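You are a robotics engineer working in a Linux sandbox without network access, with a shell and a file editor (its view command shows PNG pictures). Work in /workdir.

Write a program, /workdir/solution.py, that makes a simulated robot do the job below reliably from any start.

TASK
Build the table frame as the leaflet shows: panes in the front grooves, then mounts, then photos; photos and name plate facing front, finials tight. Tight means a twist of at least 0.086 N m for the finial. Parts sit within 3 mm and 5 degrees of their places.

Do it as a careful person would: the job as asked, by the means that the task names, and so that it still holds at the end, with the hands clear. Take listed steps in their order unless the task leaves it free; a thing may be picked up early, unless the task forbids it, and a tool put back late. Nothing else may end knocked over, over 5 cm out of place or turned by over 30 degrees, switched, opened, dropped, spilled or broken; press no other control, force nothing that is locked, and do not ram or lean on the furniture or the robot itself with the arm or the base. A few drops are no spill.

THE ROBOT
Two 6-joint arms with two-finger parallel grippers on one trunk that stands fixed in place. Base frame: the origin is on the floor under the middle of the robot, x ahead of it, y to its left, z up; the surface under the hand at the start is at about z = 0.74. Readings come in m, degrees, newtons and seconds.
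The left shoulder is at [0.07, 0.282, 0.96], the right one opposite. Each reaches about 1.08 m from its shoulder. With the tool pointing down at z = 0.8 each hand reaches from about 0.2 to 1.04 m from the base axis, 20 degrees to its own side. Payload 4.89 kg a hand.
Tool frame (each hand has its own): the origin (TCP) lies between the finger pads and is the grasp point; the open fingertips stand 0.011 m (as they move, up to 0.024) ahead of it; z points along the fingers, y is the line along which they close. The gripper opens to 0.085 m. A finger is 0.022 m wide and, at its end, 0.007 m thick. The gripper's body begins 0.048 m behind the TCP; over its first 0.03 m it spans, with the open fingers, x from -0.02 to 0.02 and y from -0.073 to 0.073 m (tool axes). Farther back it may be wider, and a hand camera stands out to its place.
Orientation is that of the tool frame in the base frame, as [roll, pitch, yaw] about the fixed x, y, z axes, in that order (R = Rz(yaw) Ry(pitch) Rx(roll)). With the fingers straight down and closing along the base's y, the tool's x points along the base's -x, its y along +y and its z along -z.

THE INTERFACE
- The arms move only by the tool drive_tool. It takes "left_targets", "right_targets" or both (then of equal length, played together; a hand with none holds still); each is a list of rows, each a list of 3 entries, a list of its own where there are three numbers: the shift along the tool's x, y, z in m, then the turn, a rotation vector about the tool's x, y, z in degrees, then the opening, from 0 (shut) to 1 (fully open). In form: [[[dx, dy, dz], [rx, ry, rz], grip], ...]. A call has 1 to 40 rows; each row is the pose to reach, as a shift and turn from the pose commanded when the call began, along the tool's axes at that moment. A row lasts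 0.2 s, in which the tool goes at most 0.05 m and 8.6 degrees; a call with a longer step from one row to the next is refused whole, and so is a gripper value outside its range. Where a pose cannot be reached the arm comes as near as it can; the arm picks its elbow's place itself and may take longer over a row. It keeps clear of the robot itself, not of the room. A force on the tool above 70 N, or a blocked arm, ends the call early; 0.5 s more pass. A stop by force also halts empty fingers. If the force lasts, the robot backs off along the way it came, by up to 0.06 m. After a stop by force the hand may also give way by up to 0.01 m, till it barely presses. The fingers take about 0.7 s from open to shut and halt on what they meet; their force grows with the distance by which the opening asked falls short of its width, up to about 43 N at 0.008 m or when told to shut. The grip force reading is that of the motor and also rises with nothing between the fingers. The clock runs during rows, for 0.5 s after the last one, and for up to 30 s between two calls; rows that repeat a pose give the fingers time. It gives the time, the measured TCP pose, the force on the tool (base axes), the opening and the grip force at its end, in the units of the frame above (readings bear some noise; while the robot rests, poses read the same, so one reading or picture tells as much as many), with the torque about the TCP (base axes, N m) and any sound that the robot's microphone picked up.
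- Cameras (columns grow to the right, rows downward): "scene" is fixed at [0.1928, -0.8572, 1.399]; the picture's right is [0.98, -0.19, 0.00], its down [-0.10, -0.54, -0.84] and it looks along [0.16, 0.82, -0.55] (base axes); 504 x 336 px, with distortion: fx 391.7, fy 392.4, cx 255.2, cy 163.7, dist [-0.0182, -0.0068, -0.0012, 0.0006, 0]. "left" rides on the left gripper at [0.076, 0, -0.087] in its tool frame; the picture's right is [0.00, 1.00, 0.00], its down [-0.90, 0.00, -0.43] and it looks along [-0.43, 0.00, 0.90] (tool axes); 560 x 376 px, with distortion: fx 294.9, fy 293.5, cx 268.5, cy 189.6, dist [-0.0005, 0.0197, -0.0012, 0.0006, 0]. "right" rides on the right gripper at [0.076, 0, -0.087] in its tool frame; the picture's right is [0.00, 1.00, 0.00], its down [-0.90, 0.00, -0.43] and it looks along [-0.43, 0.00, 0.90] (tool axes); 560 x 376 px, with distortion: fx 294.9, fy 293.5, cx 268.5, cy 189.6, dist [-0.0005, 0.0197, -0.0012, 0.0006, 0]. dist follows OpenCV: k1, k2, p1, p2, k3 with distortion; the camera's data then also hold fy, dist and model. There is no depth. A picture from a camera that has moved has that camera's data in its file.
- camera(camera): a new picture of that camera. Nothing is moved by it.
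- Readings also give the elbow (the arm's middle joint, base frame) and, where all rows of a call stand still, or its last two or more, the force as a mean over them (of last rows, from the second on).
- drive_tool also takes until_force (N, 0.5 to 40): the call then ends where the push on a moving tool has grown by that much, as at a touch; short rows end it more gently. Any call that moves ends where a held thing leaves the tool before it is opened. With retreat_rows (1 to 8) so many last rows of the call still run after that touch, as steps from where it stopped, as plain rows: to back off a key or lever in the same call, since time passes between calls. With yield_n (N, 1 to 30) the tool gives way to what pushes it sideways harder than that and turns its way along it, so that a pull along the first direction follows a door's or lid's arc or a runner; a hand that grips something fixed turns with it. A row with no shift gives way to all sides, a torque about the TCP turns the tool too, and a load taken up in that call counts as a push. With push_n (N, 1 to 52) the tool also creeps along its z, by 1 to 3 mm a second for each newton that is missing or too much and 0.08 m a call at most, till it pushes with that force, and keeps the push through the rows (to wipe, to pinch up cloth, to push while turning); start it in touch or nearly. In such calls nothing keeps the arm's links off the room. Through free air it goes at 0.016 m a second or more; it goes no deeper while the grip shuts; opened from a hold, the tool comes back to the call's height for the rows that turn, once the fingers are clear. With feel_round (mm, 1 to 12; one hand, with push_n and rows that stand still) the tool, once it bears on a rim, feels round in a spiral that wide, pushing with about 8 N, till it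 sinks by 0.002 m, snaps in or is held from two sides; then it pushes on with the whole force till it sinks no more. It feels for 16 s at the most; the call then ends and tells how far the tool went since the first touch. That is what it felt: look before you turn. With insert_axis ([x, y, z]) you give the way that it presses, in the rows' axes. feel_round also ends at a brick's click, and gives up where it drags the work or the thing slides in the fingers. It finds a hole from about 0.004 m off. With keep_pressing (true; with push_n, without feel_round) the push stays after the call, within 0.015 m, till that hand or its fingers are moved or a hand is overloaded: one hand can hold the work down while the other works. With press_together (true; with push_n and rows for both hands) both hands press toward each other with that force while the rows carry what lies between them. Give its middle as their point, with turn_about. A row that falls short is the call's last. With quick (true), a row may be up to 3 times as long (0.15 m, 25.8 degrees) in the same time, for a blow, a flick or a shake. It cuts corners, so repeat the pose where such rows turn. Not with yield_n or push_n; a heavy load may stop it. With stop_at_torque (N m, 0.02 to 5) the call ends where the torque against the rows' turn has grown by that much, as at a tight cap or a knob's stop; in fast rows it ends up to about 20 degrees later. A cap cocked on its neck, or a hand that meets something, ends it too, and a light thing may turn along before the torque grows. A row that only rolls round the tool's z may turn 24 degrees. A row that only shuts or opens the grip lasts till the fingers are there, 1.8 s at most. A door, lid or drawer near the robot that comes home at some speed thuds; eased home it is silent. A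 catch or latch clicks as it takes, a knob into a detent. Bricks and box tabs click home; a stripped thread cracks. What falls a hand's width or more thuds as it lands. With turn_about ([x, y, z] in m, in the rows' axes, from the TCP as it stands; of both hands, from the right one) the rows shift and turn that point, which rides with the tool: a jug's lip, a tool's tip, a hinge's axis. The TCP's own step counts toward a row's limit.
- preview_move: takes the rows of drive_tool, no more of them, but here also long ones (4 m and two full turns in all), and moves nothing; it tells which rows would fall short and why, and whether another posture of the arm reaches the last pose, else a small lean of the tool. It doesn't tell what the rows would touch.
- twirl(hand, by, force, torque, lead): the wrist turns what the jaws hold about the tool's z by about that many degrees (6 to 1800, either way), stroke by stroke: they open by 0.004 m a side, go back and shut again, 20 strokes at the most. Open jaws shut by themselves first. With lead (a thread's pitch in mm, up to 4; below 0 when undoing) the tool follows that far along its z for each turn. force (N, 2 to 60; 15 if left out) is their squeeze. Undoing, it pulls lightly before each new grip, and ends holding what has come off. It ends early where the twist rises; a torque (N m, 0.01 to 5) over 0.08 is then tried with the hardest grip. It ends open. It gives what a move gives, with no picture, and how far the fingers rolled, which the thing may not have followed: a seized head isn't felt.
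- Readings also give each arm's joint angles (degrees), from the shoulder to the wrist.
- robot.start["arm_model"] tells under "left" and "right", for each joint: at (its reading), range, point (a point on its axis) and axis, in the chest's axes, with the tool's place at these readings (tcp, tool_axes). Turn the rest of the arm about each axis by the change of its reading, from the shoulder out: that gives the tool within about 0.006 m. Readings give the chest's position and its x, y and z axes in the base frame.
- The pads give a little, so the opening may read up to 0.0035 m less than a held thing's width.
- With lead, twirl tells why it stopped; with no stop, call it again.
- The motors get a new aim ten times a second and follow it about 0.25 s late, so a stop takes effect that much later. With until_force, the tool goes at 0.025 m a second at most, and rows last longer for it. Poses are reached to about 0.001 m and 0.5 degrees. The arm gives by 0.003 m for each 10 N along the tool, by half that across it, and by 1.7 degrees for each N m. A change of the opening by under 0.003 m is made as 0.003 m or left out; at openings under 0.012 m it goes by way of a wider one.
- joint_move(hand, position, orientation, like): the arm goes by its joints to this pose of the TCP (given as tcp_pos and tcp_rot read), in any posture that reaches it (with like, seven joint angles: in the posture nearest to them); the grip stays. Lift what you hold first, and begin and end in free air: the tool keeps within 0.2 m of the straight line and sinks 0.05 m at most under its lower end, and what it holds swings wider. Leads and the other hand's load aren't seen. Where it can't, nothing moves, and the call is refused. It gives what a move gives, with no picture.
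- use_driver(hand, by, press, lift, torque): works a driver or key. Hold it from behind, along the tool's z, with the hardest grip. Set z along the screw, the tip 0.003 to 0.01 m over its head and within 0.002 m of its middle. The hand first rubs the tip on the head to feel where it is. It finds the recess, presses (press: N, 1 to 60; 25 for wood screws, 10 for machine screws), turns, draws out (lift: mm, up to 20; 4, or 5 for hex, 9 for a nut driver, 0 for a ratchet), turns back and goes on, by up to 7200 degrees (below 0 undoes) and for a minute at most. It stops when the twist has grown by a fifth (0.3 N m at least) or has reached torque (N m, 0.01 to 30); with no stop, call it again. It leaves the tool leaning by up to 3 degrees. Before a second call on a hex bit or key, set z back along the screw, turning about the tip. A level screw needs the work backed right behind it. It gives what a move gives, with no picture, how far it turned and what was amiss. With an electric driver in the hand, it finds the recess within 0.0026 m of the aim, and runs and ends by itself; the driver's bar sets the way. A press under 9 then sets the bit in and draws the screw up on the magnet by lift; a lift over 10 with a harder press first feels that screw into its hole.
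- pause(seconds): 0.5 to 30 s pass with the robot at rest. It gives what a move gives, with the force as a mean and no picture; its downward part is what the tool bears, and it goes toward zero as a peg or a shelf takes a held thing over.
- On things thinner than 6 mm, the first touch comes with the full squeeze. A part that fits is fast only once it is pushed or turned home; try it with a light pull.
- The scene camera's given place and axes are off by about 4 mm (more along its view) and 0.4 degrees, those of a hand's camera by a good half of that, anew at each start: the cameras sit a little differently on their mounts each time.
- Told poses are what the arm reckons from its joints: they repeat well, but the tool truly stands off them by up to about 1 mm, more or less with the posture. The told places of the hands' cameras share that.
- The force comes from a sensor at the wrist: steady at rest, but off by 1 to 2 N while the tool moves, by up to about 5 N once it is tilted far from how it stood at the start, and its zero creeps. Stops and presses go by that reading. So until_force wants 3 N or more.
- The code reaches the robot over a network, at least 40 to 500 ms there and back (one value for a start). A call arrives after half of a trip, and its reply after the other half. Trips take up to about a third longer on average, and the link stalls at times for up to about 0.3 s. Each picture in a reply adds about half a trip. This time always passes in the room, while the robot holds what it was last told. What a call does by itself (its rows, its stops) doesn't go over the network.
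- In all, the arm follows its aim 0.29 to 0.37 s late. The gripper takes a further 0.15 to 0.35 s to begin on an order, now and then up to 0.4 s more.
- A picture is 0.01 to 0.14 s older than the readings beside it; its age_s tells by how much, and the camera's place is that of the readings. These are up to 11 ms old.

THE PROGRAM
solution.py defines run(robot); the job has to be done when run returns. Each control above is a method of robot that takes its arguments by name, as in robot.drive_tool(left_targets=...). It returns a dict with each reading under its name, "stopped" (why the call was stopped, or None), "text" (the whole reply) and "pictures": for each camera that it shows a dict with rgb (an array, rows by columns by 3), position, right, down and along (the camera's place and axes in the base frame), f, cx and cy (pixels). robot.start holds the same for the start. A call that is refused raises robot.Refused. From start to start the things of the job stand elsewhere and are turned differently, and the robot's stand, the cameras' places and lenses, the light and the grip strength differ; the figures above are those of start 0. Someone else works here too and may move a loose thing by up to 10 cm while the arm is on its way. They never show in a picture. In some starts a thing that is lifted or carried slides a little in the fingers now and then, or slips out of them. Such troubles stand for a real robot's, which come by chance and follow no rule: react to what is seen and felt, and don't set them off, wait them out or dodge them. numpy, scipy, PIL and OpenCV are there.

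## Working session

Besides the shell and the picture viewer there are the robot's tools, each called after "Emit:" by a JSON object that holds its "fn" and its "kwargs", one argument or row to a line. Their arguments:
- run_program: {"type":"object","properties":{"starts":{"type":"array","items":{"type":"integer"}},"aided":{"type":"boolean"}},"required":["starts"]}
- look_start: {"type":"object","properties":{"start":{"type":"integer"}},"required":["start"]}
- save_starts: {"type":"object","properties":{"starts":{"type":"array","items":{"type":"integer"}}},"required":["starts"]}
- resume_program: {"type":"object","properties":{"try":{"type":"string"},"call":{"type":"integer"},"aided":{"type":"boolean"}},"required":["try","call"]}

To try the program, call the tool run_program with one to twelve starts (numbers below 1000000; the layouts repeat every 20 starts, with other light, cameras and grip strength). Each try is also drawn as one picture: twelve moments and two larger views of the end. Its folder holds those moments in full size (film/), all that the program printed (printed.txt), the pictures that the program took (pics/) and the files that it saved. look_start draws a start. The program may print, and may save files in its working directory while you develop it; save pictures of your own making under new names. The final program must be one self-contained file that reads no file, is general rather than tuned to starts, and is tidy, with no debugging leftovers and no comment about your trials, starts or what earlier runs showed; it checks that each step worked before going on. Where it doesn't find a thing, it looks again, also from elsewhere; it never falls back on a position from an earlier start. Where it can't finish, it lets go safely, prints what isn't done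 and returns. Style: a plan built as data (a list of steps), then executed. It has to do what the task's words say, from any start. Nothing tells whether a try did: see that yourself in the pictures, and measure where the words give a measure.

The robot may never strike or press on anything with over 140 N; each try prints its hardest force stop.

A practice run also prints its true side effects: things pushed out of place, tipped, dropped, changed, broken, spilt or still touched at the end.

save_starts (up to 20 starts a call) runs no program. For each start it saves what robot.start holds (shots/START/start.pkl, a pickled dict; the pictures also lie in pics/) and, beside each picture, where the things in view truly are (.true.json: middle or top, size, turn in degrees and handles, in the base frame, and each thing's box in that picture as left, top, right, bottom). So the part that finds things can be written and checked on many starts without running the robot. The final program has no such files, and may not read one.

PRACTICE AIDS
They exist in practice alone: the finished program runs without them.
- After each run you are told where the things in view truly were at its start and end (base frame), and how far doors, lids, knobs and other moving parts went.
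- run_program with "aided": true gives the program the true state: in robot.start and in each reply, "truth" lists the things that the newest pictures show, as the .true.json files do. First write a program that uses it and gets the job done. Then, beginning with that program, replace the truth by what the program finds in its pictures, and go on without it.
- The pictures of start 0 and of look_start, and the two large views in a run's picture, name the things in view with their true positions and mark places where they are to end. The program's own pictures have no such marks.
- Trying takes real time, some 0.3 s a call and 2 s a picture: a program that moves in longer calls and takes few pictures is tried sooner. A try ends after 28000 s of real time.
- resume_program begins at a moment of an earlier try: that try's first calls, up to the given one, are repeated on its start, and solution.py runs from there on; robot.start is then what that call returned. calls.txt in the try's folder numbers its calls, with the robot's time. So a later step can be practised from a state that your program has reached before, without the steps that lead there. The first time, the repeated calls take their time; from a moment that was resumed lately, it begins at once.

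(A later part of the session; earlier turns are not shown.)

```bash
cd /workdir; cat src/b_kit.py src/c_arm.py
```

```text
# ---------------------------------------------------------------- the kit (mm; x to the back, y to the left)

BASE_HEIGHT = 30
POST_PITCH, POST_DEPTH, POST_HEIGHT, TENON, STUD = 101.2, 22.4, 128, 20, 18
GROOVE_PITCH = 6.6
SHEET_WIDTH, SHEET_HEIGHT = 88.9, 127
RAIL_WIDTH, RAIL_LENGTH, RAIL_HEIGHT = 26, 336, 12
SLOT_X, SLOT_DEPTH, PLATE_WIDTH, PLATE_HEIGHT = -28, 9, 70, 30
FINIAL_WIDTH, FINIAL_WAIST, FINIAL_HEIGHT = 21, 15.7, 26
POST_Y = [POST_PITCH * (1.5 - i) for i in range(4)]


def base_shape():
    """Origin in the middle of the top face."""
    shape = Shape().rectangle(0, 0, 0, 40, 180, 5).block((-40, -180, -BASE_HEIGHT), (40, 180, 0))
    for y in POST_Y:
        shape.rectangle(0, y, 0, 6.55, 6.55, 1.7)
    return shape.rectangle(SLOT_X, 0, 0, 1.65, 35.6, 4)


def post_shape(double):
    """Origin at the shoulder above the tenon. An end post has its grooves toward -y."""
    half = POST_DEPTH / 2
    walls = [-half] + [GROOVE_PITCH * i + side for i in (-1, 0, 1) for side in (-2, 2)] + [half]
    comb = [(-half, -10)]
    for a, b in zip(walls[1:-1:2], walls[2::2]):
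        comb += [(a, -10), (a, -5), (b, -5), (b, -10)]
    comb.append((half, -10))
    back = [(-x, -y) for x, y in comb] if double else [(half, 10), (-half, 10)]
    shape = Shape().prism(comb + back, 0, POST_HEIGHT, 1.6, 6.5)
    for a, b in zip(walls[::2], walls[1::2]):
        shape.block((a, -10, 0), (b, 10, POST_HEIGHT))
    shape.block((-half, -5, 0), (half, 5 if double else 10, POST_HEIGHT))
    shape.solid_box(6, 6, -TENON, 0, 2)
    return shape.block((-3, -3, POST_HEIGHT), (3, 3, POST_HEIGHT + STUD))


def photo_shape():
    return Shape().solid_box(1.45, SHEET_WIDTH / 2, 0, SHEET_HEIGHT, 2.5)


def pane_shape():
    return Shape(clear=True).solid_box(1.4, SHEET_WIDTH / 2, 0, SHEET_HEIGHT, 2.5)


def mount_shape(border=14):
    half, top = SHEET_WIDTH / 2, SHEET_HEIGHT
    shape = Shape().box(1.4, half, 0, top, 2.5)
    for x in (-1.4, 1.4):
        shape.loop([(x, border - half, border), (x, half - border, border),
                    (x, half - border, top - border), (x, border - half, top - border)], 4)
    for side in (-1, 1):
        shape.block((-1.4, side * half, 0), (1.4, side * (half - border), top))
    return shape.block((-1.4, -half, 0), (1.4, half, border)).block((-1.4, -half, top - border), (1.4, half, top))


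def rail_shape():
    shape = Shape().solid_box(RAIL_WIDTH / 2, RAIL_LENGTH / 2, 0, RAIL_HEIGHT, 4)
    for y in POST_Y:
        shape.circle((0, y, RAIL_HEIGHT), 3.8, 20)
    return shape


def plate_shape():
    return Shape().solid_box(1, PLATE_WIDTH / 2, 0, PLATE_HEIGHT, 1.5)


def finial_shape():
    """Origin in the middle of the waist, where it is widest."""
    profile = [(0, 7.6), (8, 7.6), (12, 10.5), (19.4, 10.5), (24, 6.5), (FINIAL_HEIGHT, 0)]
    return TurnedShape([(z - FINIAL_WAIST, radius) for z, radius in profile])


SHAPES = {"end post": post_shape(False), "double post": post_shape(True), "hill photo": photo_shape(),
          "boat photo": photo_shape(), "sunset photo": photo_shape(), "mount": mount_shape(), "pane": pane_shape(),
          "rail": rail_shape(), "name plate": plate_shape(), "finial": finial_shape()}
SIZES = {kind: (POST_DEPTH, 20, POST_HEIGHT) if kind.endswith("post") else (2.6, SHEET_WIDTH, SHEET_HEIGHT) for kind in SHAPES}
SIZES.update({"rail": (RAIL_WIDTH, RAIL_LENGTH, RAIL_HEIGHT), "name plate": (2, PLATE_WIDTH, PLATE_HEIGHT),
              "finial": (FINIAL_WIDTH, FINIAL_WIDTH, 0)})


def ways_round(kind):
    """The poses, in a part's own axes, in which it fills much the same box."""
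    middle = Pose(mm(0, 0, SIZES[kind][2] / 2))
    yaws = (0, 180, 90, 270) if kind.endswith("post") else (0, 180)
    return [middle @ Pose(R=turn(EZ, yaw) @ turn(EX, roll)) @ middle.inverse() for roll in (0, 180) for yaw in yaws]


class Part(Body):
    """A part of the kit; home is where it was found. One that has fallen is astray and may lie in any way."""

    def __init__(self, kind, pose):
        super().__init__(kind, SHAPES[kind], pose)
        self.home, self.astray = pose, False

    @property
    def middle(self):
        return self.pose(mm(0, 0, SIZES[self.name][2] / 2))

    def encloses(self, point):
        return (np.abs((point - self.middle) @ self.pose.R) < mm(*SIZES[self.name]) / 2 + 1.5 * MM).all()


def jig_shape():
    """The stops round the two ends of the base."""
    return Shape().block((-48, 146, -BASE_HEIGHT), (48, 188, -10)).block((-48, -146, -BASE_HEIGHT), (48, -188, -10))


def holder_shape(kind):
    """What a post, a sheet or the plate stands in, in that part's axes."""
    if kind.endswith("post"):
        return Shape().block((-16, -16, -TENON), (16, 16, -2))
    inner, outer, height = (15, 33, 8) if kind == "name plate" else (22, 45, 18)
    return Shape().block((-10, inner, 0), (10, outer, height)).block((-10, -inner, 0), (10, -outer, height))


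def outline_shape(half_x, half_y, low, high):
    """The few edges by which an upright thing is first looked for."""
    shape = Shape().rectangle(0, 0, high, half_x, half_y, half_y / 4)
    for x, y in itertools.product((-half_x, half_x), (-half_y, half_y)):
        shape.line((x, y, low), (x, y, high), (high - low) / 5)
    return shape


# ---------------------------------------------------------------- the gripper (mm, tool axes)

FULL_OPENING = 85
CAMERA = Pose(mm(75.6, 0, -86.55), turn(EY, -25.5) @ turn(EZ, 90))


def fingertip(opening):
    """How far the fingertips stand ahead of the TCP: they swing forward as they shut."""
    return np.sqrt(57 ** 2 - (opening / 2 - 3.5) ** 2) - 31.5 - 1.4 * (1 - opening / FULL_OPENING) + 0.9


def gripper_shape(opening):
    """What the gripper may hide in a picture."""
    tip, half = fingertip(opening), opening / 2
    shape = Shape().block((-38, -43, -300), (38, 43, -62)).block((60, -22, -125), (95, 22, -98))
    for side in (-1, 1):
        shape.block((-12, side * (half - 0.3), tip + 1), (12, side * (half + 15), tip - 40))
        shape.block((-20, side * half, tip - 36), (20, side * (half + 35), -90))
        shape.block((-12, side * half, tip - 45), (12, side * 75, -90))
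    return shape


@functools.lru_cache
def hand_shape(opening):
    """The room that the gripper and its camera take up."""
    tip, half = fingertip(opening), opening / 2
    shape = Shape().block((-38, -45, -130), (38, 45, -62)).block((38, -24, -125), (98, 24, -72))
    for side in (-1, 1):
        shape.block((-11, side * half, tip - 20), (11, side * (half + 7.5), tip))
        shape.block((-14, side * half, tip - 38), (14, side * (half + 16), tip - 20))
        shape.block((-20, side * min(half, 8), -60), (20, side * min(half + 32, 73), tip - 38))
        shape.block((-20, 0, -75), (20, side * max(half + 32, 60), -45))
        shape.block((-20, 0, -100), (20, side * (64 + 0.22 * half), -62))
    return shape


def open_pads_shape():
    """The edges of the open fingers that their own camera sees."""
    shape = Shape()
    for side in (-1, 1):
        for x, y in ((11.2, 43.96), (11.2, 49.03), (-10.85, 42.6)):
            shape.line((x, side * y, -24), (x, side * y, 6), 2)
        shape.line((-7, side * 42.6, 10.9), (7, side * 42.6, 10.9), 2)
        shape.line((11.2, side * 45, -26.7), (11.2, side * 48.6, -26.7), 1)
    return shape


# ---------------------------------------------------------------- the arms

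SHOULDER = mm(60, 420, 960)
UPPER_ARM, FOREARM, WRIST_OFFSET, WRIST_LINK, HAND_LENGTH, LINK_RADIUS = mm(425, 392, 130, 100, 242, 62)
TWIST_LIMIT, CROSSING_LIMIT = 168, 250 * MM

Posture = namedtuple("Posture", "links twist span in_reach")


class Trouble(Exception):
    """A step did not work out."""


class Missing(Exception):
    """A part cannot be found or reached, so trying again is of no use."""


def pointing(yaw=0.0, lean=0.0):
    """Fingers down, the camera looking along yaw; lean tips the fingers forward, away from the camera."""
    return turn(EZ, yaw) @ np.diag([-1.0, 1.0, -1.0]) @ turn(EY, -lean)


def backed(hand, distance):
    """The hand drawn back along its fingers by so many millimetres."""
    return hand @ Pose(mm(0, 0, -distance))


class Arm:
    """One arm and its load: held is the load's pose in the hand, drift the arm's own error where it is now."""

    def __init__(self, cell, name):
        self.cell, self.name = cell, name
        self.side = 1 if name == "left" else -1
        self.mount = Body("mount", None, Pose())
        self.aim = self.tool
        self.opening = FULL_OPENING
        self.load, self.held, self.drift, self.least_width = None, None, Pose(), 0.0

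    def reading(self, key):
        return np.array(self.cell.readings[f"{self.name}_{key}"], float)

    @property
    def other(self):
        return self.cell.arms[-self.side]

    @property
    def tool(self):
        angles = self.reading("tcp_rot")
        return Pose(self.reading("tcp_pos"), Rotation.from_euler("xyz", angles, degrees=True).as_matrix())

    @property
    def width(self):
        return float(self.reading("gripper_width")) / MM

    @property
    def gripper(self):
        return Body("gripper", gripper_shape(self.width), self.tool)

    def hand_for(self, pose):
        """The pose of the hand that puts its load at this pose."""
        return self.drift.inverse() @ pose @ self.held.inverse()

    @property
    def load_pose(self):
        return self.drift @ self.tool @ self.held

    def azimuth(self, wrist):
        """The direction of the arm's plane with the wrist at this place."""
        x, y = wrist[0] - SHOULDER[0], wrist[1] - SHOULDER[1] * self.side
        return (np.arctan2(y, x) + self.side * np.arcsin(min(WRIST_OFFSET / np.hypot(x, y), 1))) / DEG

    def posture(self, hand):
        """Points along the forearm and wrist, and the angle of the last joint, at this pose of the hand."""
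        wrist = hand.p - HAND_LENGTH * hand.R[:, 2]
        normal = turn(EZ, self.azimuth(wrist))[:, 1]
        outward = unit(np.cross(hand.R[:, 2], normal))
        bend = wrist - WRIST_LINK * outward
        end, shoulder = bend + self.side * WRIST_OFFSET * normal, SHOULDER * (1, self.side, 1)
        span = np.linalg.norm(end - shoulder)
        along = (UPPER_ARM ** 2 - FOREARM ** 2 + span ** 2) / (2 * span)
        up = np.sqrt(max(UPPER_ARM ** 2 - along ** 2, 0))
        elbow = shoulder + (along * (end - shoulder) + up * np.cross(end - shoulder, normal)) / span
        chain = [(elbow + end) / 2, end, bend, wrist, (wrist + hand.p) / 2]
        twist = np.arctan2(-outward @ hand.R[:, 1], -outward @ hand.R[:, 0]) / DEG
        in_reach = (0.16 < span < 0.8 and abs(twist) < TWIST_LIMIT and abs(hand.R[:, 2] @ normal) < 0.93
                    and max(-self.side * point[1] for point in (wrist, hand.p)) < CROSSING_LIMIT)
        return Posture(np.linspace(chain[:-1], chain[1:], 4).reshape(-1, 3), twist, span, in_reach)

    def drawn_in(self, hand):
        """The pose, moved toward the shoulder as far as the arm's length needs."""
        inward = unit((SHOULDER * (1, self.side, 1) - hand.p) * (1, 1, 0))
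        poses = (hand.shifted(inward * distance * MM) for distance in range(0, 300, 10))
        return next((pose for pose in poses if self.posture(pose).span < 0.8), hand)

    def room(self, hand, opening, obstacles, floor):
        """How far (mm) hand and arm stay from the obstacles and the floor's level; below 0 if out of reach."""
        shape, (links, _, _, in_reach) = hand_shape(opening), self.posture(hand)
        middles, halves = shape.blocks.mean(axis=1), np.ptp(shape.blocks, axis=1) / 2
        lowest = min((hand(middles)[:, 2] - halves @ np.abs(hand.R[2])).min(), links[:, 2].min() - LINK_RADIUS)
        if lowest < floor or not in_reach:
            return -1.0
        close = obstacles.data[obstacles.query_ball_point(hand(mm(20, 0, -55)), 0.125)]
        by_links = obstacles.query(links, distance_upper_bound=0.1)[0].min() - LINK_RADIUS
        return min(shape.distance(hand.inverse()(close)), lowest - floor, by_links) / MM

    def call(self, control, **arguments):
        reply = self.cell.readings = getattr(self.cell.robot, control)(**arguments)
        if self.load and self.opening == 0 and self.width < self.least_width:
            part = self.load
            self.cell.lose(part, self.load_pose)
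            raise Trouble(f"the {part.name} slipped out of the fingers")
        return reply

    def rows(self, poses):
        steps = [self.aim.step_to(pose) for pose in poses]
        return {f"{self.name}_targets": [[s[:3].tolist(), (s[3:] / DEG).tolist(), self.opening / FULL_OPENING]
                                         for s in steps]}

    def drive(self, poses, **options):
        """Run through these poses, one a row. Returns why it stopped early, or None."""
        for first in range(0, len(poses), 40):
            batch = poses[first:first + 40]
            reply = self.call("drive_tool", **self.rows(batch), **options)
            if reply["stopped"] or "out of reach" in reply["text"]:
                self.aim = self.tool
                return reply["stopped"] or "out of reach"
            self.aim = batch[-1]
        return None

    def move(self, *targets, step=40, **options):
        """Straight lines through the targets, at most step millimetres a row."""
        poses, last = [], self.aim
        for target in targets:
            change = last.step_to(target)
            rows = int(max(np.linalg.norm(change[:3]) / (step * MM), np.linalg.norm(change[3:]) / (8 * DEG))) + 1
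            poses += [last.nudged(change * (i + 1) / rows) for i in range(rows)]
            last = target
        return self.drive(poses + [last], **options)

    def shift(self, x=0.0, y=0.0, z=0.0, **options):
        return self.move(self.aim.shifted(mm(x, y, z)), **options)

    def grip(self, opening):
        self.opening = opening
        return self.drive([self.aim] * 2)

    def route(self, target, height):
        """Up to the height, across and down. Wide turns are made fingers down, so the wrist stays off its stop."""
        ends = [self.tool, target]
        top = max(height, *(pose.p[2] for pose in ends))
        first, last = (Pose([*pose.p[:2], top], pose.R) for pose in ends)
        twists = [self.posture(pose).twist for pose in (first, last)]
        stations = int(max(np.ptp(twists), np.linalg.norm(first.step_to(last)[3:]) / DEG) / 110)
        ways = [first] if top - ends[0].p[2] > 2 * MM else []
        for *place, twist in np.linspace([*first.p, twists[0]], [*last.p, twists[1]], stations + 2)[1:-1]:
            ways.append(Pose(place, pointing(self.azimuth(place) + twist)))
        ways += [last] if top - target.p[2] > 2 * MM else []
        return [self.drawn_in(pose) for pose in ways] + [target]

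    def go(self, target, height=0.0):
        """Move in free air."""
        self.aim = self.tool
        stopped = self.move(*self.route(target, height))
        if self.tool.near(target, 25, 5) and not self.tool.near(target, 3, 1.5):
            self.aim = self.tool
            stopped = self.move(target)
        if not self.tool.near(target, 5, 2):
            raise Trouble(f"the {self.name} arm did not get where it was sent ({stopped or 'it fell short'})")

    def look(self):
        data = self.cell.robot.camera(camera=self.name)["pictures"][self.name]
        picture = Picture(data, self.mount, [self.gripper, self.other.gripper])
        picture.told.p = self.tool.p + picture.told.R @ CAMERA.R.T @ CAMERA.p
        return picture
```

```bash
cd /workdir; cat src/d_find.py src/e_cell.py
```

```text
# ---------------------------------------------------------------- finding things

def level_grid(x_range, y_range, z, spacing):
    xs, ys = (np.arange(low, high, spacing * MM) for low, high in (x_range, y_range))
    return np.stack(np.broadcast_arrays(xs[:, None], ys[None, :], z), axis=-1)


def tint(colours, first, second):
    """By what share of the brightness one colour channel (0 red, 1 green, 2 blue) exceeds another."""
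    return (colours[..., first] - colours[..., second]) / (colours.sum(axis=-1) + 10)


def find_board(pictures, width, length, z, others=()):
    """The pose at which a dark red board of this size (mm), with its top near z, stands out best."""
    spacing, rim = 2, 12
    points = level_grid((0.1, 0.9), (-0.6, 0.6), z, spacing)
    total, views = np.zeros(points.shape[:2], np.float32), np.zeros(points.shape[:2], np.float32)
    for picture in pictures:
        seen = picture.sees(points.reshape(-1, 3), others).reshape(views.shape)
        total += seen * np.clip(tint(picture.colours(points), 0, 1), 0, 0.1)
        views += seen
    red = np.where(views > 0, total / np.maximum(views, 1), 0.05).astype(np.float32)
    reach = round((length / 2 + 2 * rim) / spacing)
    offsets = np.stack(np.mgrid[-reach:reach + 1, -reach:reach + 1], axis=-1) * spacing
    best = (-1, None)
    for yaw in np.arange(-45, 45.1, 1.5):
        beyond = (np.abs(offsets @ turn(EZ, yaw)[:2, :2]) - (width / 2, length / 2)).max(axis=-1)
        inside, ring = beyond < 0, (beyond > 0) & (beyond < rim)
        score = cv2.filter2D(red, -1, (inside / inside.sum() - ring / ring.sum()).astype(np.float32))
        if score.max() > best[0]:
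            best = score.max(), Pose(points[np.unravel_index(score.argmax(), score.shape)], turn(EZ, yaw))
    return best[1] if best[0] > 0.03 else None


def calibrate(bodies, pictures):
    """Fit the camera mounts to the open fingers in the pictures and to the bodies, seen from several sides."""
    free = {body: spread([3, 3, 3 if body.name == "base" else 0.7], [0.001, 0.001, 1]) for body in bodies}
    for picture in pictures:
        picture.slack.pose = Pose()
        free.update({picture.mount: spread(3, 0.4), picture.slack: spread(0.4, 0.04)})
    views, fingers = [], []
    for i, picture in enumerate({picture.mount: picture for picture in pictures}.values()):
        aside = Pose((0, 10 * i, 10))
        view, pads = copy.copy(picture), Body("pads", open_pads_shape(), aside)
        view.told, view.screens, view.slack = aside @ CAMERA, [], Body("slack", None, Pose())
        search(pads, [view], grid(x=(6, 0.5), y=(6, 0.5), z=(7, 1)))
        view.mount.pose = view.mount.pose.shifted(CAMERA.R.T @ (aside.p - pads.pose.p))
        pads.pose, free[pads] = aside, spread(0.15, [0.001, 0.001, 0.3])
        views.append(view)
        fingers.append(pads)
    search(bodies[0], pictures, grid(x=(6, 1.5), y=(6, 1.5), z=(9, 3), yaw=(1, 0.5)), blur=1.5)
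    reaches = (3.5, 2.5, 1.8, 1.2, 0.9, 0.8) if len(bodies) == 1 else (1.2, 0.9, 0.8)
    return fit(pictures + views, bodies + fingers, free, reaches=reaches)[bodies[0]]


def scan(shape, pictures, spots, R, blur=1.6):
    """For each of the spots, how clearly the shape's edges show if it stands there."""
    points = spots.reshape(-1, 1, 3) + shape.points @ R.T
    return edge_scores(pictures, points, shape.tangents @ R.T, blur).reshape(spots.shape[:-1])


def peaks(score, spots, apart, least):
    """The spots of the local maxima above least, best first; apart is their least distance in cells."""
    found = (score == ndimage.maximum_filter(score, 2 * np.array(apart) + 1)) & (score > least)
    return spots[found][np.argsort(-score[found])]


def refine(body, pictures, others=(), reach=4, yaw=6):
    """Settle an upright thing on its edges nearby. Returns the share of them that was found."""
    search(body, pictures, grid(x=(reach, 1), y=(reach, 1), yaw=(yaw, yaw / 4)), others, blur=1.3)
    search(body, pictures, grid(x=(2, 0.4), y=(1.5, 0.75), yaw=(0.4 * yaw, yaw / 10)), others, blur=0.8)
    return fit(pictures, [body], {body: spread([2, 2, 0.2], [0.01, 0.01, 2])}, others, reaches=(1.2, 0.9, 0.8))[body]


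def colour_at(pictures, body, points):
    """The median colour of these points of a body (mm, its own axes) over all views of them."""
    world = body.pose(np.array(points, float) * MM)
    seen = np.vstack([picture.colours(world)[picture.sees(world, [body])] for picture in pictures])
    return np.median(seen, axis=0) if len(seen) else np.ones(3)


def is_brass(colours):
    return (tint(colours, 1, 2) > 0.17) & (tint(colours, 0, 1) < 0.17)


def lacks_brass(pictures, part):
    """Whether this is meant to be the plate but has the wrong colour; its empty holder shows much the same edges."""
    face = [(x, y, z) for x in (-1, 1) for y in range(-30, 31, 6) for z in (12, 26)]
    return part.name == "name plate" and tint(colour_at(pictures, part, face), 1, 2) < 0.11


def sheet_kind(pictures, sheet):
    """Which sheet this is, by its top edge and by what its front shows; a mount shows nothing of its own."""
    across = (-30, -24, -18, -12, 12, 18, 24, 30)
    edge, sky, ground = (colour_at(pictures, sheet, [(x, y, z) for y in across for z in heights])
                         for x, heights in ((0, [SHEET_HEIGHT]), (-1.5, [118, 122]), (-1.5, [25, 40, 55])))
    tests = {"boat photo": tint(sky, 2, 0) > 0.15,
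             "sunset photo": tint(sky, 0, 1) > 0.17,
             "pane": tint(edge, 1, 0) > 0.04,
             "hill photo": min(tint(ground, 1, 0), tint(ground, 1, 2)) > 0.075}
    return next((kind for kind, passed in tests.items() if passed), "mount")


def find_sheets(pictures, spots, R):
    found = []
    score = scan(outline_shape(1.4, SHEET_WIDTH / 2, 25, SHEET_HEIGHT), pictures, spots, R)
    for spot in peaks(score, spots, (8, 20), 0.3)[:12]:
        sheet = Body("sheet", photo_shape(), Pose(spot, R))
        refine(sheet, pictures)
        sheet = Part(sheet_kind(pictures, sheet), sheet.pose)
        found.append((refine(sheet, pictures, reach=2, yaw=3), sheet))
    return [(share, sheet) for share, sheet in found if share > (0.52 if sheet.name == "mount" else 0.4)]


def find_posts(pictures, spots, R):
    found = []
    score = scan(outline_shape(POST_DEPTH / 2, 10, 35, TENON + POST_HEIGHT), pictures, spots, R)
    for spot in peaks(score, spots, (8, 8), 0.3)[:6]:
        post = Body("post", post_shape(True), Pose(spot + mm(0, 0, TENON), R))
        refine(post, pictures)
        post.shape = Shape()
        if not is_brass(colour_at(pictures, post, [(0, 0, POST_HEIGHT + z) for z in (6, 10, 14)])):
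            continue
        right, web, left = (colour_at(pictures, post, [(x * GROOVE_PITCH, y, POST_HEIGHT) for x in (-1, 1)]).sum()
                            for y in (-7.5, 0, 7.5))
        kind = "double post" if max(left, right) < 0.72 * web else "end post"
        facing = turn(EZ, 180 if kind == "end post" and left < right else 0)
        post = Part(kind, post.pose @ Pose(R=facing))
        found.append((refine(post, pictures), post))
    return found


def find_rail(pictures, level, others):
    pose = find_board(pictures, RAIL_WIDTH, RAIL_LENGTH, level + RAIL_HEIGHT * MM, others)
    if pose is None:
        return []
    rail = Part("rail", pose.shifted(mm(0, 0, -RAIL_HEIGHT)))
    search(rail, pictures, grid(x=(4, 1), y=(14, 1), yaw=(1.5, 0.5)), others, blur=1.5)
    share = refine(rail, pictures, others, yaw=2)
    return [(share, rail)] if share > 0.5 else []


def find_plate(pictures, spots, R):
    found = []
    score = scan(outline_shape(1, PLATE_WIDTH / 2, 15, PLATE_HEIGHT), pictures, spots, R, blur=1.2)
    for spot in peaks(score, spots, (8, 14), 0.2)[:8]:
        plate = Part("name plate", Pose(spot, R))
        share = refine(plate, pictures)
        if share > 0.5 and not lacks_brass(pictures, plate):
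            found.append((share, plate))
    return found


def settle_finial(pictures, spot):
    """A finial on the level of this spot: standing, or lying in whichever direction fits best."""
    poses = [Pose(spot + mm(0, 0, FINIAL_WAIST))]
    poses += [Pose(spot + mm(0, 0, FINIAL_WIDTH / 2), turn(EZ, yaw) @ turn(EY, 90)) for yaw in range(0, 360, 20)]
    tried = []
    for pose in poses:
        finial = Part("finial", pose)
        shifts = grid(x=(7, 1), y=(7, 1))
        shifts[:, :3] = shifts[:, :3] @ pose.R
        tried.append((search(finial, pictures, shifts), finial))
    settled = []
    for finial in [tried[0][1], max(tried[1:], key=lambda pair: pair[0])[1]]:
        lying = finial.pose.tilt > 45
        freedom = spread([0.3, 2, 2], [10, 0.01, 0.01]) if lying else spread([2, 2, 0.3], 0.01)
        settled.append((fit(pictures, [finial], {finial: freedom}, reaches=(2, 1.5, 1.2, 0.9, 0.8))[finial], finial))
    return max(settled, key=lambda pair: pair[0])


def find_finials(pictures, spots, others=()):
    brass, views = np.zeros(spots.shape[:-1]), np.zeros(spots.shape[:-1])
    middles = spots + mm(0, 0, 13)
    for picture in pictures:
        seen = picture.sees(middles.reshape(-1, 3), others).reshape(views.shape)
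        brass += seen * is_brass(picture.colours(middles))
        views += seen
    score = ndimage.gaussian_filter(brass / np.maximum(views, 3), 2)
    found = [settle_finial(pictures, spot) for spot in peaks(score, spots, (5, 5), 0.66)[:8]]
    return distinct([(share, finial) for share, finial in found if share > 0.42])


def distinct(found):
    """Of finds at the same place, the best."""
    kept = []
    for share, part in sorted(found, key=lambda pair: -pair[0]):
        if all(np.linalg.norm((part.pose.p - other.pose.p)[:2]) > 15 * MM for _, other in kept):
            kept.append((share, part))
    return kept


# ---------------------------------------------------------------- finding a part that may lie in any way

def new_lines(pictures, earlier, low, high, known):
    """The edges between the corners low and high that neither the earlier pictures nor known bodies account for."""
    lines = space_lines(pictures)
    lines = lines[((lines > low) & (lines < high)).all(axis=(1, 2))]
    merits = line_scores(pictures, lines) - np.maximum(line_scores(earlier, lines), 0.15)
    accounted = cKDTree(np.vstack([body.bulk for body in known]))
    kept, covered = [], np.full((1, 3), np.inf)
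    for line in lines[np.argsort(-merits)[:(merits > 0.1).sum()]]:
        points = np.linspace(*line, int(np.linalg.norm(line[1] - line[0]) / (2 * MM)) + 2)
        new = (accounted.query(points)[0] > 3 * MM) & (cdist(points, covered).min(axis=1) > 2 * MM)
        if len(points) > 10 and new.mean() > 0.5:
            kept.append(line)
            covered = np.vstack([covered, points])
    return kept


def box_outline(size):
    half = size / MM / 2
    return Shape().box(half[0], half[1], -half[2], half[2], half.max() / 3)


def boxes_on_line(pictures, line, size):
    """Poses (with scores) of a box of this size (m; origin in its middle) that has one edge on the line.

    The box is first rolled about the line, by the edges parallel to it, and then slid along it."""
    length, found = np.linalg.norm(line[1] - line[0]), []
    outline = box_outline(size)
    for axis, (start, end) in itertools.product(np.flatnonzero(size > max(length - 6 * MM, 28 * MM)), (line, line[::-1])):
        own, along = np.eye(3)[axis], unit(end - start)
        corner = size * (1 - own) / 2
        angles = np.arange(0, 2 * np.pi, min(1.2 * MM / np.linalg.norm(corner), 0.1))
        turns = Rotation.from_rotvec(np.outer(angles, along)).as_matrix() @ swing(own, along)
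        parallel = outline.points[np.abs(outline.tangents[:, axis]) > 0.5] * (1 + own * (length / size[axis] - 1))
        score = edge_scores(pictures, (start + end) / 2 + (parallel + corner) @ turns.transpose(0, 2, 1), along, 1.2)
        slack = max(size[axis] - length, 0) / 2 + 3 * MM
        for R in peaks(score, turns, 3, 0.15)[:3]:
            spots = (start + end) / 2 + R @ corner + np.outer(np.arange(-slack, slack, 2 * MM), along)
            slid = scan(outline, pictures, spots, R, 1.2)
            found.append((slid.max(), Pose(spots[slid.argmax()], R)))
    return found


def likeness(pictures, part):
    """How well the pictures agree with the way round that a part is taken to lie: by its print, else by its edges."""
    if part.name.endswith("photo"):
        light, dark = ([(-1.5, y, z) for y in range(-36, 37, 8) for z in heights] for heights in ((95, 105, 115), (12, 22, 32)))
    elif part.name == "name plate":
        light, dark = ([(-1.1, y, z) for y in range(-28, 29) for z in heights] for heights in ((8.5, 25.5), (19, 21)))
    else:
        return fit(pictures, [part], {part: spread(0.7, 0.5)}, reaches=(1.2, 0.8))[part]
    levels = []
    for points in (light, dark):
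        world = part.pose(mm(*points))
        seen = np.vstack([picture.colours(world)[picture.sees(world, [part])] for picture in pictures])
        if len(seen) < 15:
            return 0.0
        levels.append(seen.mean() + 5)
    return np.log(levels[0] / levels[1])


def levelled(part):
    """A small part that seems to lie nearly flat does lie flat; its tilt is hard to see."""
    up = part.pose.R[:, np.abs(part.pose.R[2]).argmax()]
    up, middle = up * np.sign(up[2]), Pose(part.middle)
    if part.name == "name plate" and angle_between(up, EZ) < 7:
        part.pose = middle @ Pose(R=swing(up, EZ)) @ middle.inverse() @ part.pose
    return part


def locate(kind, pictures, earlier, low, high, known):
    """A part of this kind that lies between the corners low and high and did not earlier, or None."""
    size, middle = mm(*SIZES[kind]), Pose(mm(0, 0, SIZES[kind][2] / 2))
    lines = new_lines(pictures, earlier, low, high, known)[:80]
    boxes = [box for line in lines for box in boxes_on_line(pictures, line, size)]
    outline, tried, found = box_outline(size), [], []
    for _, box in sorted(boxes, key=lambda pair: -pair[0]):
        too_low = box(outline.points)[:, 2].min() < low[2]
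        taken = any(body.encloses(box.p) for body in known if isinstance(body, Part))
        if len(tried) == 12 or too_low or taken or any(np.linalg.norm(box.p - place) < 4 * MM for place in tried):
            continue
        tried.append(box.p)
        for way in ways_round(kind) if kind.endswith("post") else [Pose()]:
            part = Part(kind, box @ middle.inverse() @ way)
            share = fit(pictures, [part], {part: spread(3, 3)}, known, reaches=(2.5, 1.5, 1, 0.8))[part]
            points, tangents = (part.pose @ middle)(outline.points)[None], outline.tangents @ part.pose.R.T
            now, before = (edge_scores(views, points, tangents, 1.2)[0] for views in (pictures, earlier))
            found += [] if lacks_brass(pictures, part) else [(share + now - before, part)]
    score, part = max(found, key=lambda pair: pair[0], default=(0, None))
    print("  locate", kind, len(lines), np.round(sorted(f[0] for f in found)[::-1][:6], 2), part and pp(part.pose))  #D
    return levelled(part) if score > 0.95 else None


# ---------------------------------------------------------------- the bench (mm from the middle of the base's top)

LOOKOUTS = [(0.40, 0.08), (0.30, 0.25), (0.52, 0.25)]
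BASE_VIEWS = [(-60, 30, 280, 0, -10), (0, 130, 280, -90, 0), (-160, 120, 280, -35, 15)]
SIDE_VIEWS = [(-230, 250, 320, 10, 5), (-230, 400, 320, -10, 5), (-100, 420, 320, -20, 0),
              (10, 350, 320, 0, -5), (-100, 250, 320, 20, 0)]
FRONT_VIEWS = [(-130, 250, 280, -90, -5), (-230, 170, 270, -30, -5), (-190, 50, 280, 0, -20)]
ROUND_VIEWS = [(0, 0, 360, 0, -22), (-130, -100, 360, 20, -8), (-130, 100, 360, -30, -8), (10, 150, 360, -90, -5),
               (90, 60, 360, -90, -18), (70, -90, 360, -70, -28)]
SEARCH_PLACES = [(-100, 0), (-100, 300), (-100, -300), (60, 0), (60, 330), (60, -330)]
CLEAR = POST_HEIGHT + RAIL_HEIGHT + FINIAL_HEIGHT + 15
MAT, TABLE, BACK_OF_MAT = -BASE_HEIGHT, -BASE_HEIGHT - 12, 150


class Cell:
    """The robot, the base of the frame, and the parts: loose ones, fallen ones not yet found, and those built in."""

    def __init__(self, robot):
        self.robot, self.readings = robot, robot.start
        self.arms = {1: Arm(self, "left"), -1: Arm(self, "right")}
        self.base, self.fixtures, self.first_pictures = None, [], []
        self.loose, self.fallen, self.built, self.failed_grips = [], [], {}, []

    def at(self, x=0.0, y=0.0, z=0.0, yaw=0.0):
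        """A pose given in millimetres and degrees from the middle of the base's top."""
        return self.base.pose @ Pose(mm(x, y, z), turn(EZ, yaw))

    def hand_at(self, x, y, z, yaw=0.0, lean=0.0):
        return self.at(x, y, z) @ Pose(R=pointing(yaw, lean))

    def offset(self, pose):
        """Where a pose is from the middle of the base's top, in millimetres."""
        return self.base.pose.inverse()(pose.p) / MM

    def level(self, z):
        return self.base.pose.p[2] + z * MM

    def arm_for(self, pose):
        return self.arms[1 if self.offset(pose)[1] > 0 else -1]

    @property
    def frame(self):
        return [self.base, *self.built.values()]

    @property
    def known(self):
        return self.frame + self.fixtures + self.loose

    def obstacles(self, but=None):
        """Points on all that a hand has to keep off. What stands behind the mat counts as a wall."""
        wall = self.base.pose(np.mgrid[BACK_OF_MAT + 15:BACK_OF_MAT + 16, -500:501:12, MAT:130:12].reshape(3, -1).T * MM)
        return cKDTree(np.vstack([wall] + [body.bulk for body in self.known if body is not but]))

    def spots(self, x_range, y_range, spacing, z=MAT):
        return self.base.pose(level_grid(mm(*x_range), mm(*sorted(y_range)), z * MM, spacing))

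    def viewing_hand(self, arm, x, y, z, yaw, lean):
        """The hand's pose for this place of the camera, given as for the left arm and mirrored for the right."""
        hand = self.hand_at(x, y * arm.side, z, yaw * arm.side, lean)
        return hand.shifted(-hand.R @ CAMERA.p)

    def view(self, arm, *viewpoint):
        arm.go(self.viewing_hand(arm, *viewpoint))
        return arm.look()

    def park(self, arm):
        home = Pose((0.42, 0.45 * arm.side, 1.122), pointing(-45 * arm.side))
        if not arm.tool.near(home, 5, 5):
            arm.go(home)

    def tour(self, views, x=0.0, y=0.0):
        """The pictures of each arm from those of these views, counted from (x, y), that it can reach."""
        pictures = {side: [] for side in self.arms}
        for side, arm in self.arms.items():
            for dx, dy, *rest in views if y * side > -130 else []:
                viewpoint = x + dx, y * side + dy, *rest
                if arm.posture(self.viewing_hand(arm, *viewpoint)).in_reach:
                    self.park(arm.other)
                    arm.opening = FULL_OPENING
                    with contextlib.suppress(Trouble):
                        pictures[side].append(self.view(arm, *viewpoint))
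        return pictures

    def find_base(self):
        """Look from one place after another, till what is seen has the base's shape from all round."""
        R = pointing(0, -20)
        for (x, y), arm in itertools.product(LOOKOUTS, self.arms.values()):
            arm.mount.pose, arm.other.mount.pose = Pose(), Pose()
            self.park(arm.other)
            arm.go(Pose((x, y * arm.side, 1.24) - R @ CAMERA.p, R))
            pose = find_board([arm.look()], 80, 360, 0.78)
            if pose:
                self.base = Body("base", base_shape(), pose)
                pictures = self.tour(BASE_VIEWS + SIDE_VIEWS)
                self.first_pictures = pictures[1] + pictures[-1]
                if all(pictures.values()) and calibrate([self.base], self.first_pictures) > 0.6:
                    return pictures
        raise Missing("the base of the frame is nowhere to be seen")

    def side_parts(self, pictures):
        found = []
        for side in pictures:
            spots = self.spots((-200, BACK_OF_MAT), (170 * side, 470 * side), 2.5)
            for finder in (find_posts, find_sheets):
                found += finder(pictures[side], spots, self.base.pose.R)
        return found

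    def front_parts(self, pictures):
        pictures = pictures[1] + pictures[-1]
        found = find_finials(pictures, self.spots((-280, -50), (-330, 330), 2), self.frame)
        if ("rail", 0) not in self.built:
            found += find_rail(pictures, self.level(MAT), self.frame)
        return found + find_plate(pictures, self.spots((-270, -50), (-120, 120), 2), self.base.pose.R)

    def note(self, found):
        """Take what was found in place of what was known of these kinds."""
        kinds = {part.name for _, part in found}
        self.loose = [part for part in self.loose if part.name not in kinds] + [part for _, part in found]
        print("  found", [(p.name[:6], round(s, 2), *np.round(self.offset(p.pose)[:2]).astype(int).tolist(), int(p.pose.tilt)) for s, p in found])  #D

    def survey(self):
        """Find the base, fit the cameras to it, and find the parts and what they stand in."""
        pictures = self.find_base()
        self.note(self.side_parts({side: pictures[side][len(BASE_VIEWS):] for side in pictures}))
        calibrate([self.base] + self.loose, self.first_pictures)
        pictures = self.tour(FRONT_VIEWS)
        self.first_pictures += pictures[1] + pictures[-1]
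        self.note(self.front_parts(pictures))
        self.fixtures = [Body("jig", jig_shape(), self.base.pose)]
        self.fixtures += [Body("holder", holder_shape(part.name), part.pose)
                          for part in self.loose if part.name not in ("rail", "finial")]

    def lose(self, part, pose):
        """Note that a part is out of hand and has to be found again; it was last at this pose."""
        for arm in self.arms.values():
            if arm.load is part:
                arm.load = None
        self.loose = [other for other in self.loose if other is not part]
        part.pose = pose
        self.fallen.append(part)

    def seek(self, part, seat=None):
        """Look all round the place where a part was last. If found, it joins the loose parts; returns whether it was."""
        x, y, _ = self.offset(Pose(part.middle))
        pictures = self.tour(ROUND_VIEWS, np.clip(x, -100, 60), np.clip(y, -420, 420))
        pictures = pictures[1] + pictures[-1]
        print("  VIEWS", repr(part.name), [p.call for p in pictures])  #D
        fit(pictures, self.frame + self.loose, {picture.slack: spread(0.5, 0.05) for picture in pictures})
        found = self.find_upright(part, pictures, seat) or self.find_stray(part.name, pictures, x, y)
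        if found:
            ways = [Pose()] if part.name.endswith(("post", "finial")) else ways_round(part.name)
            part.pose = min((found.pose @ way for way in ways), key=lambda pose: np.linalg.norm(part.pose.step_to(pose)[3:]))
            part.astray = not part.pose.near(part.home, 2.5, 3)
            print("  sought", part.name, self.offset(part.pose), pp(part.pose)[3:], part.astray)  #D
            self.loose.append(part)
        return bool(found)

    def find_upright(self, part, pictures, seat):
        """The part, if it has fallen straight down: into its seat, or back to where it came from."""
        guesses = [(part.home, grid(x=(3, 1), y=(8, 1), pitch=(4, 0.5)))]
        if seat and np.linalg.norm((part.pose.p - seat.p)[:2]) < 30 * MM:
            guesses.insert(0, (seat, grid()))
        for guess, sideways in guesses:
            found = Part(part.name, guess)
            share = settle(found, pictures, spread(1, 1.5), self.known, [(grid(z=(24, 0.5)), 0.05), (sideways, 0.05)])
            print("  guess", round(share, 2), st(guess.step_to(found.pose)))  #D
            if share > 0.6 and guess.step_to(found.pose)[2] > -2 * MM and not lacks_brass(pictures, found):
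                return found
        return None

    def find_stray(self, kind, pictures, x, y):
        if kind != "finial":
            low, high = self.at(x - 250, y - 280, TABLE - 4).p, self.at(min(x + 250, 280), y + 280, 290).p
            return locate(kind, pictures, self.first_pictures, low, high, self.known)
        found = []
        for z in (MAT, TABLE, 0, POST_HEIGHT + RAIL_HEIGHT, POST_HEIGHT + STUD):
            x_range = (-45, 45) if z >= 0 else (-260, BACK_OF_MAT)
            found += find_finials(pictures, self.spots(x_range, (y - 260, y + 260), 2, z), self.frame)
        known = np.array([body.pose.p for body in self.known])
        print("  finials", [(round(s, 2), *np.round(self.offset(p.pose)).astype(int).tolist(), int(p.pose.tilt)) for s, p in distinct(found)])  #D
        new = [finial for _, finial in distinct(found) if cdist(known, [finial.pose.p]).min() > 12 * MM]
        return min(new, key=lambda finial: np.linalg.norm(self.offset(finial.pose)[:2] - (x, y)), default=None)

    def nearest(self, kind, pose):
        """The loose part of this kind to use at a pose, one that is astray before all others.
        If none is known, it is looked for where such parts stand, and then all over the bench."""
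        def at_hand():
            parts = [part for part in self.loose if part.name == kind]
            return min(parts, key=lambda part: (not part.astray, np.linalg.norm(part.pose.p - pose.p)), default=None)

        in_front = kind in ("rail", "finial", "name plate")
        finder, usual = (self.front_parts, FRONT_VIEWS) if in_front else (self.side_parts, SIDE_VIEWS)
        for views in (usual, FRONT_VIEWS + SIDE_VIEWS):
            if not at_hand():
                self.note(finder(self.tour(views)))
        if at_hand() or any(self.seek(Part(kind, self.at(x, y, MAT))) for x, y in SEARCH_PLACES):
            return at_hand()
        raise Missing(f"no {kind} is to be seen")
```

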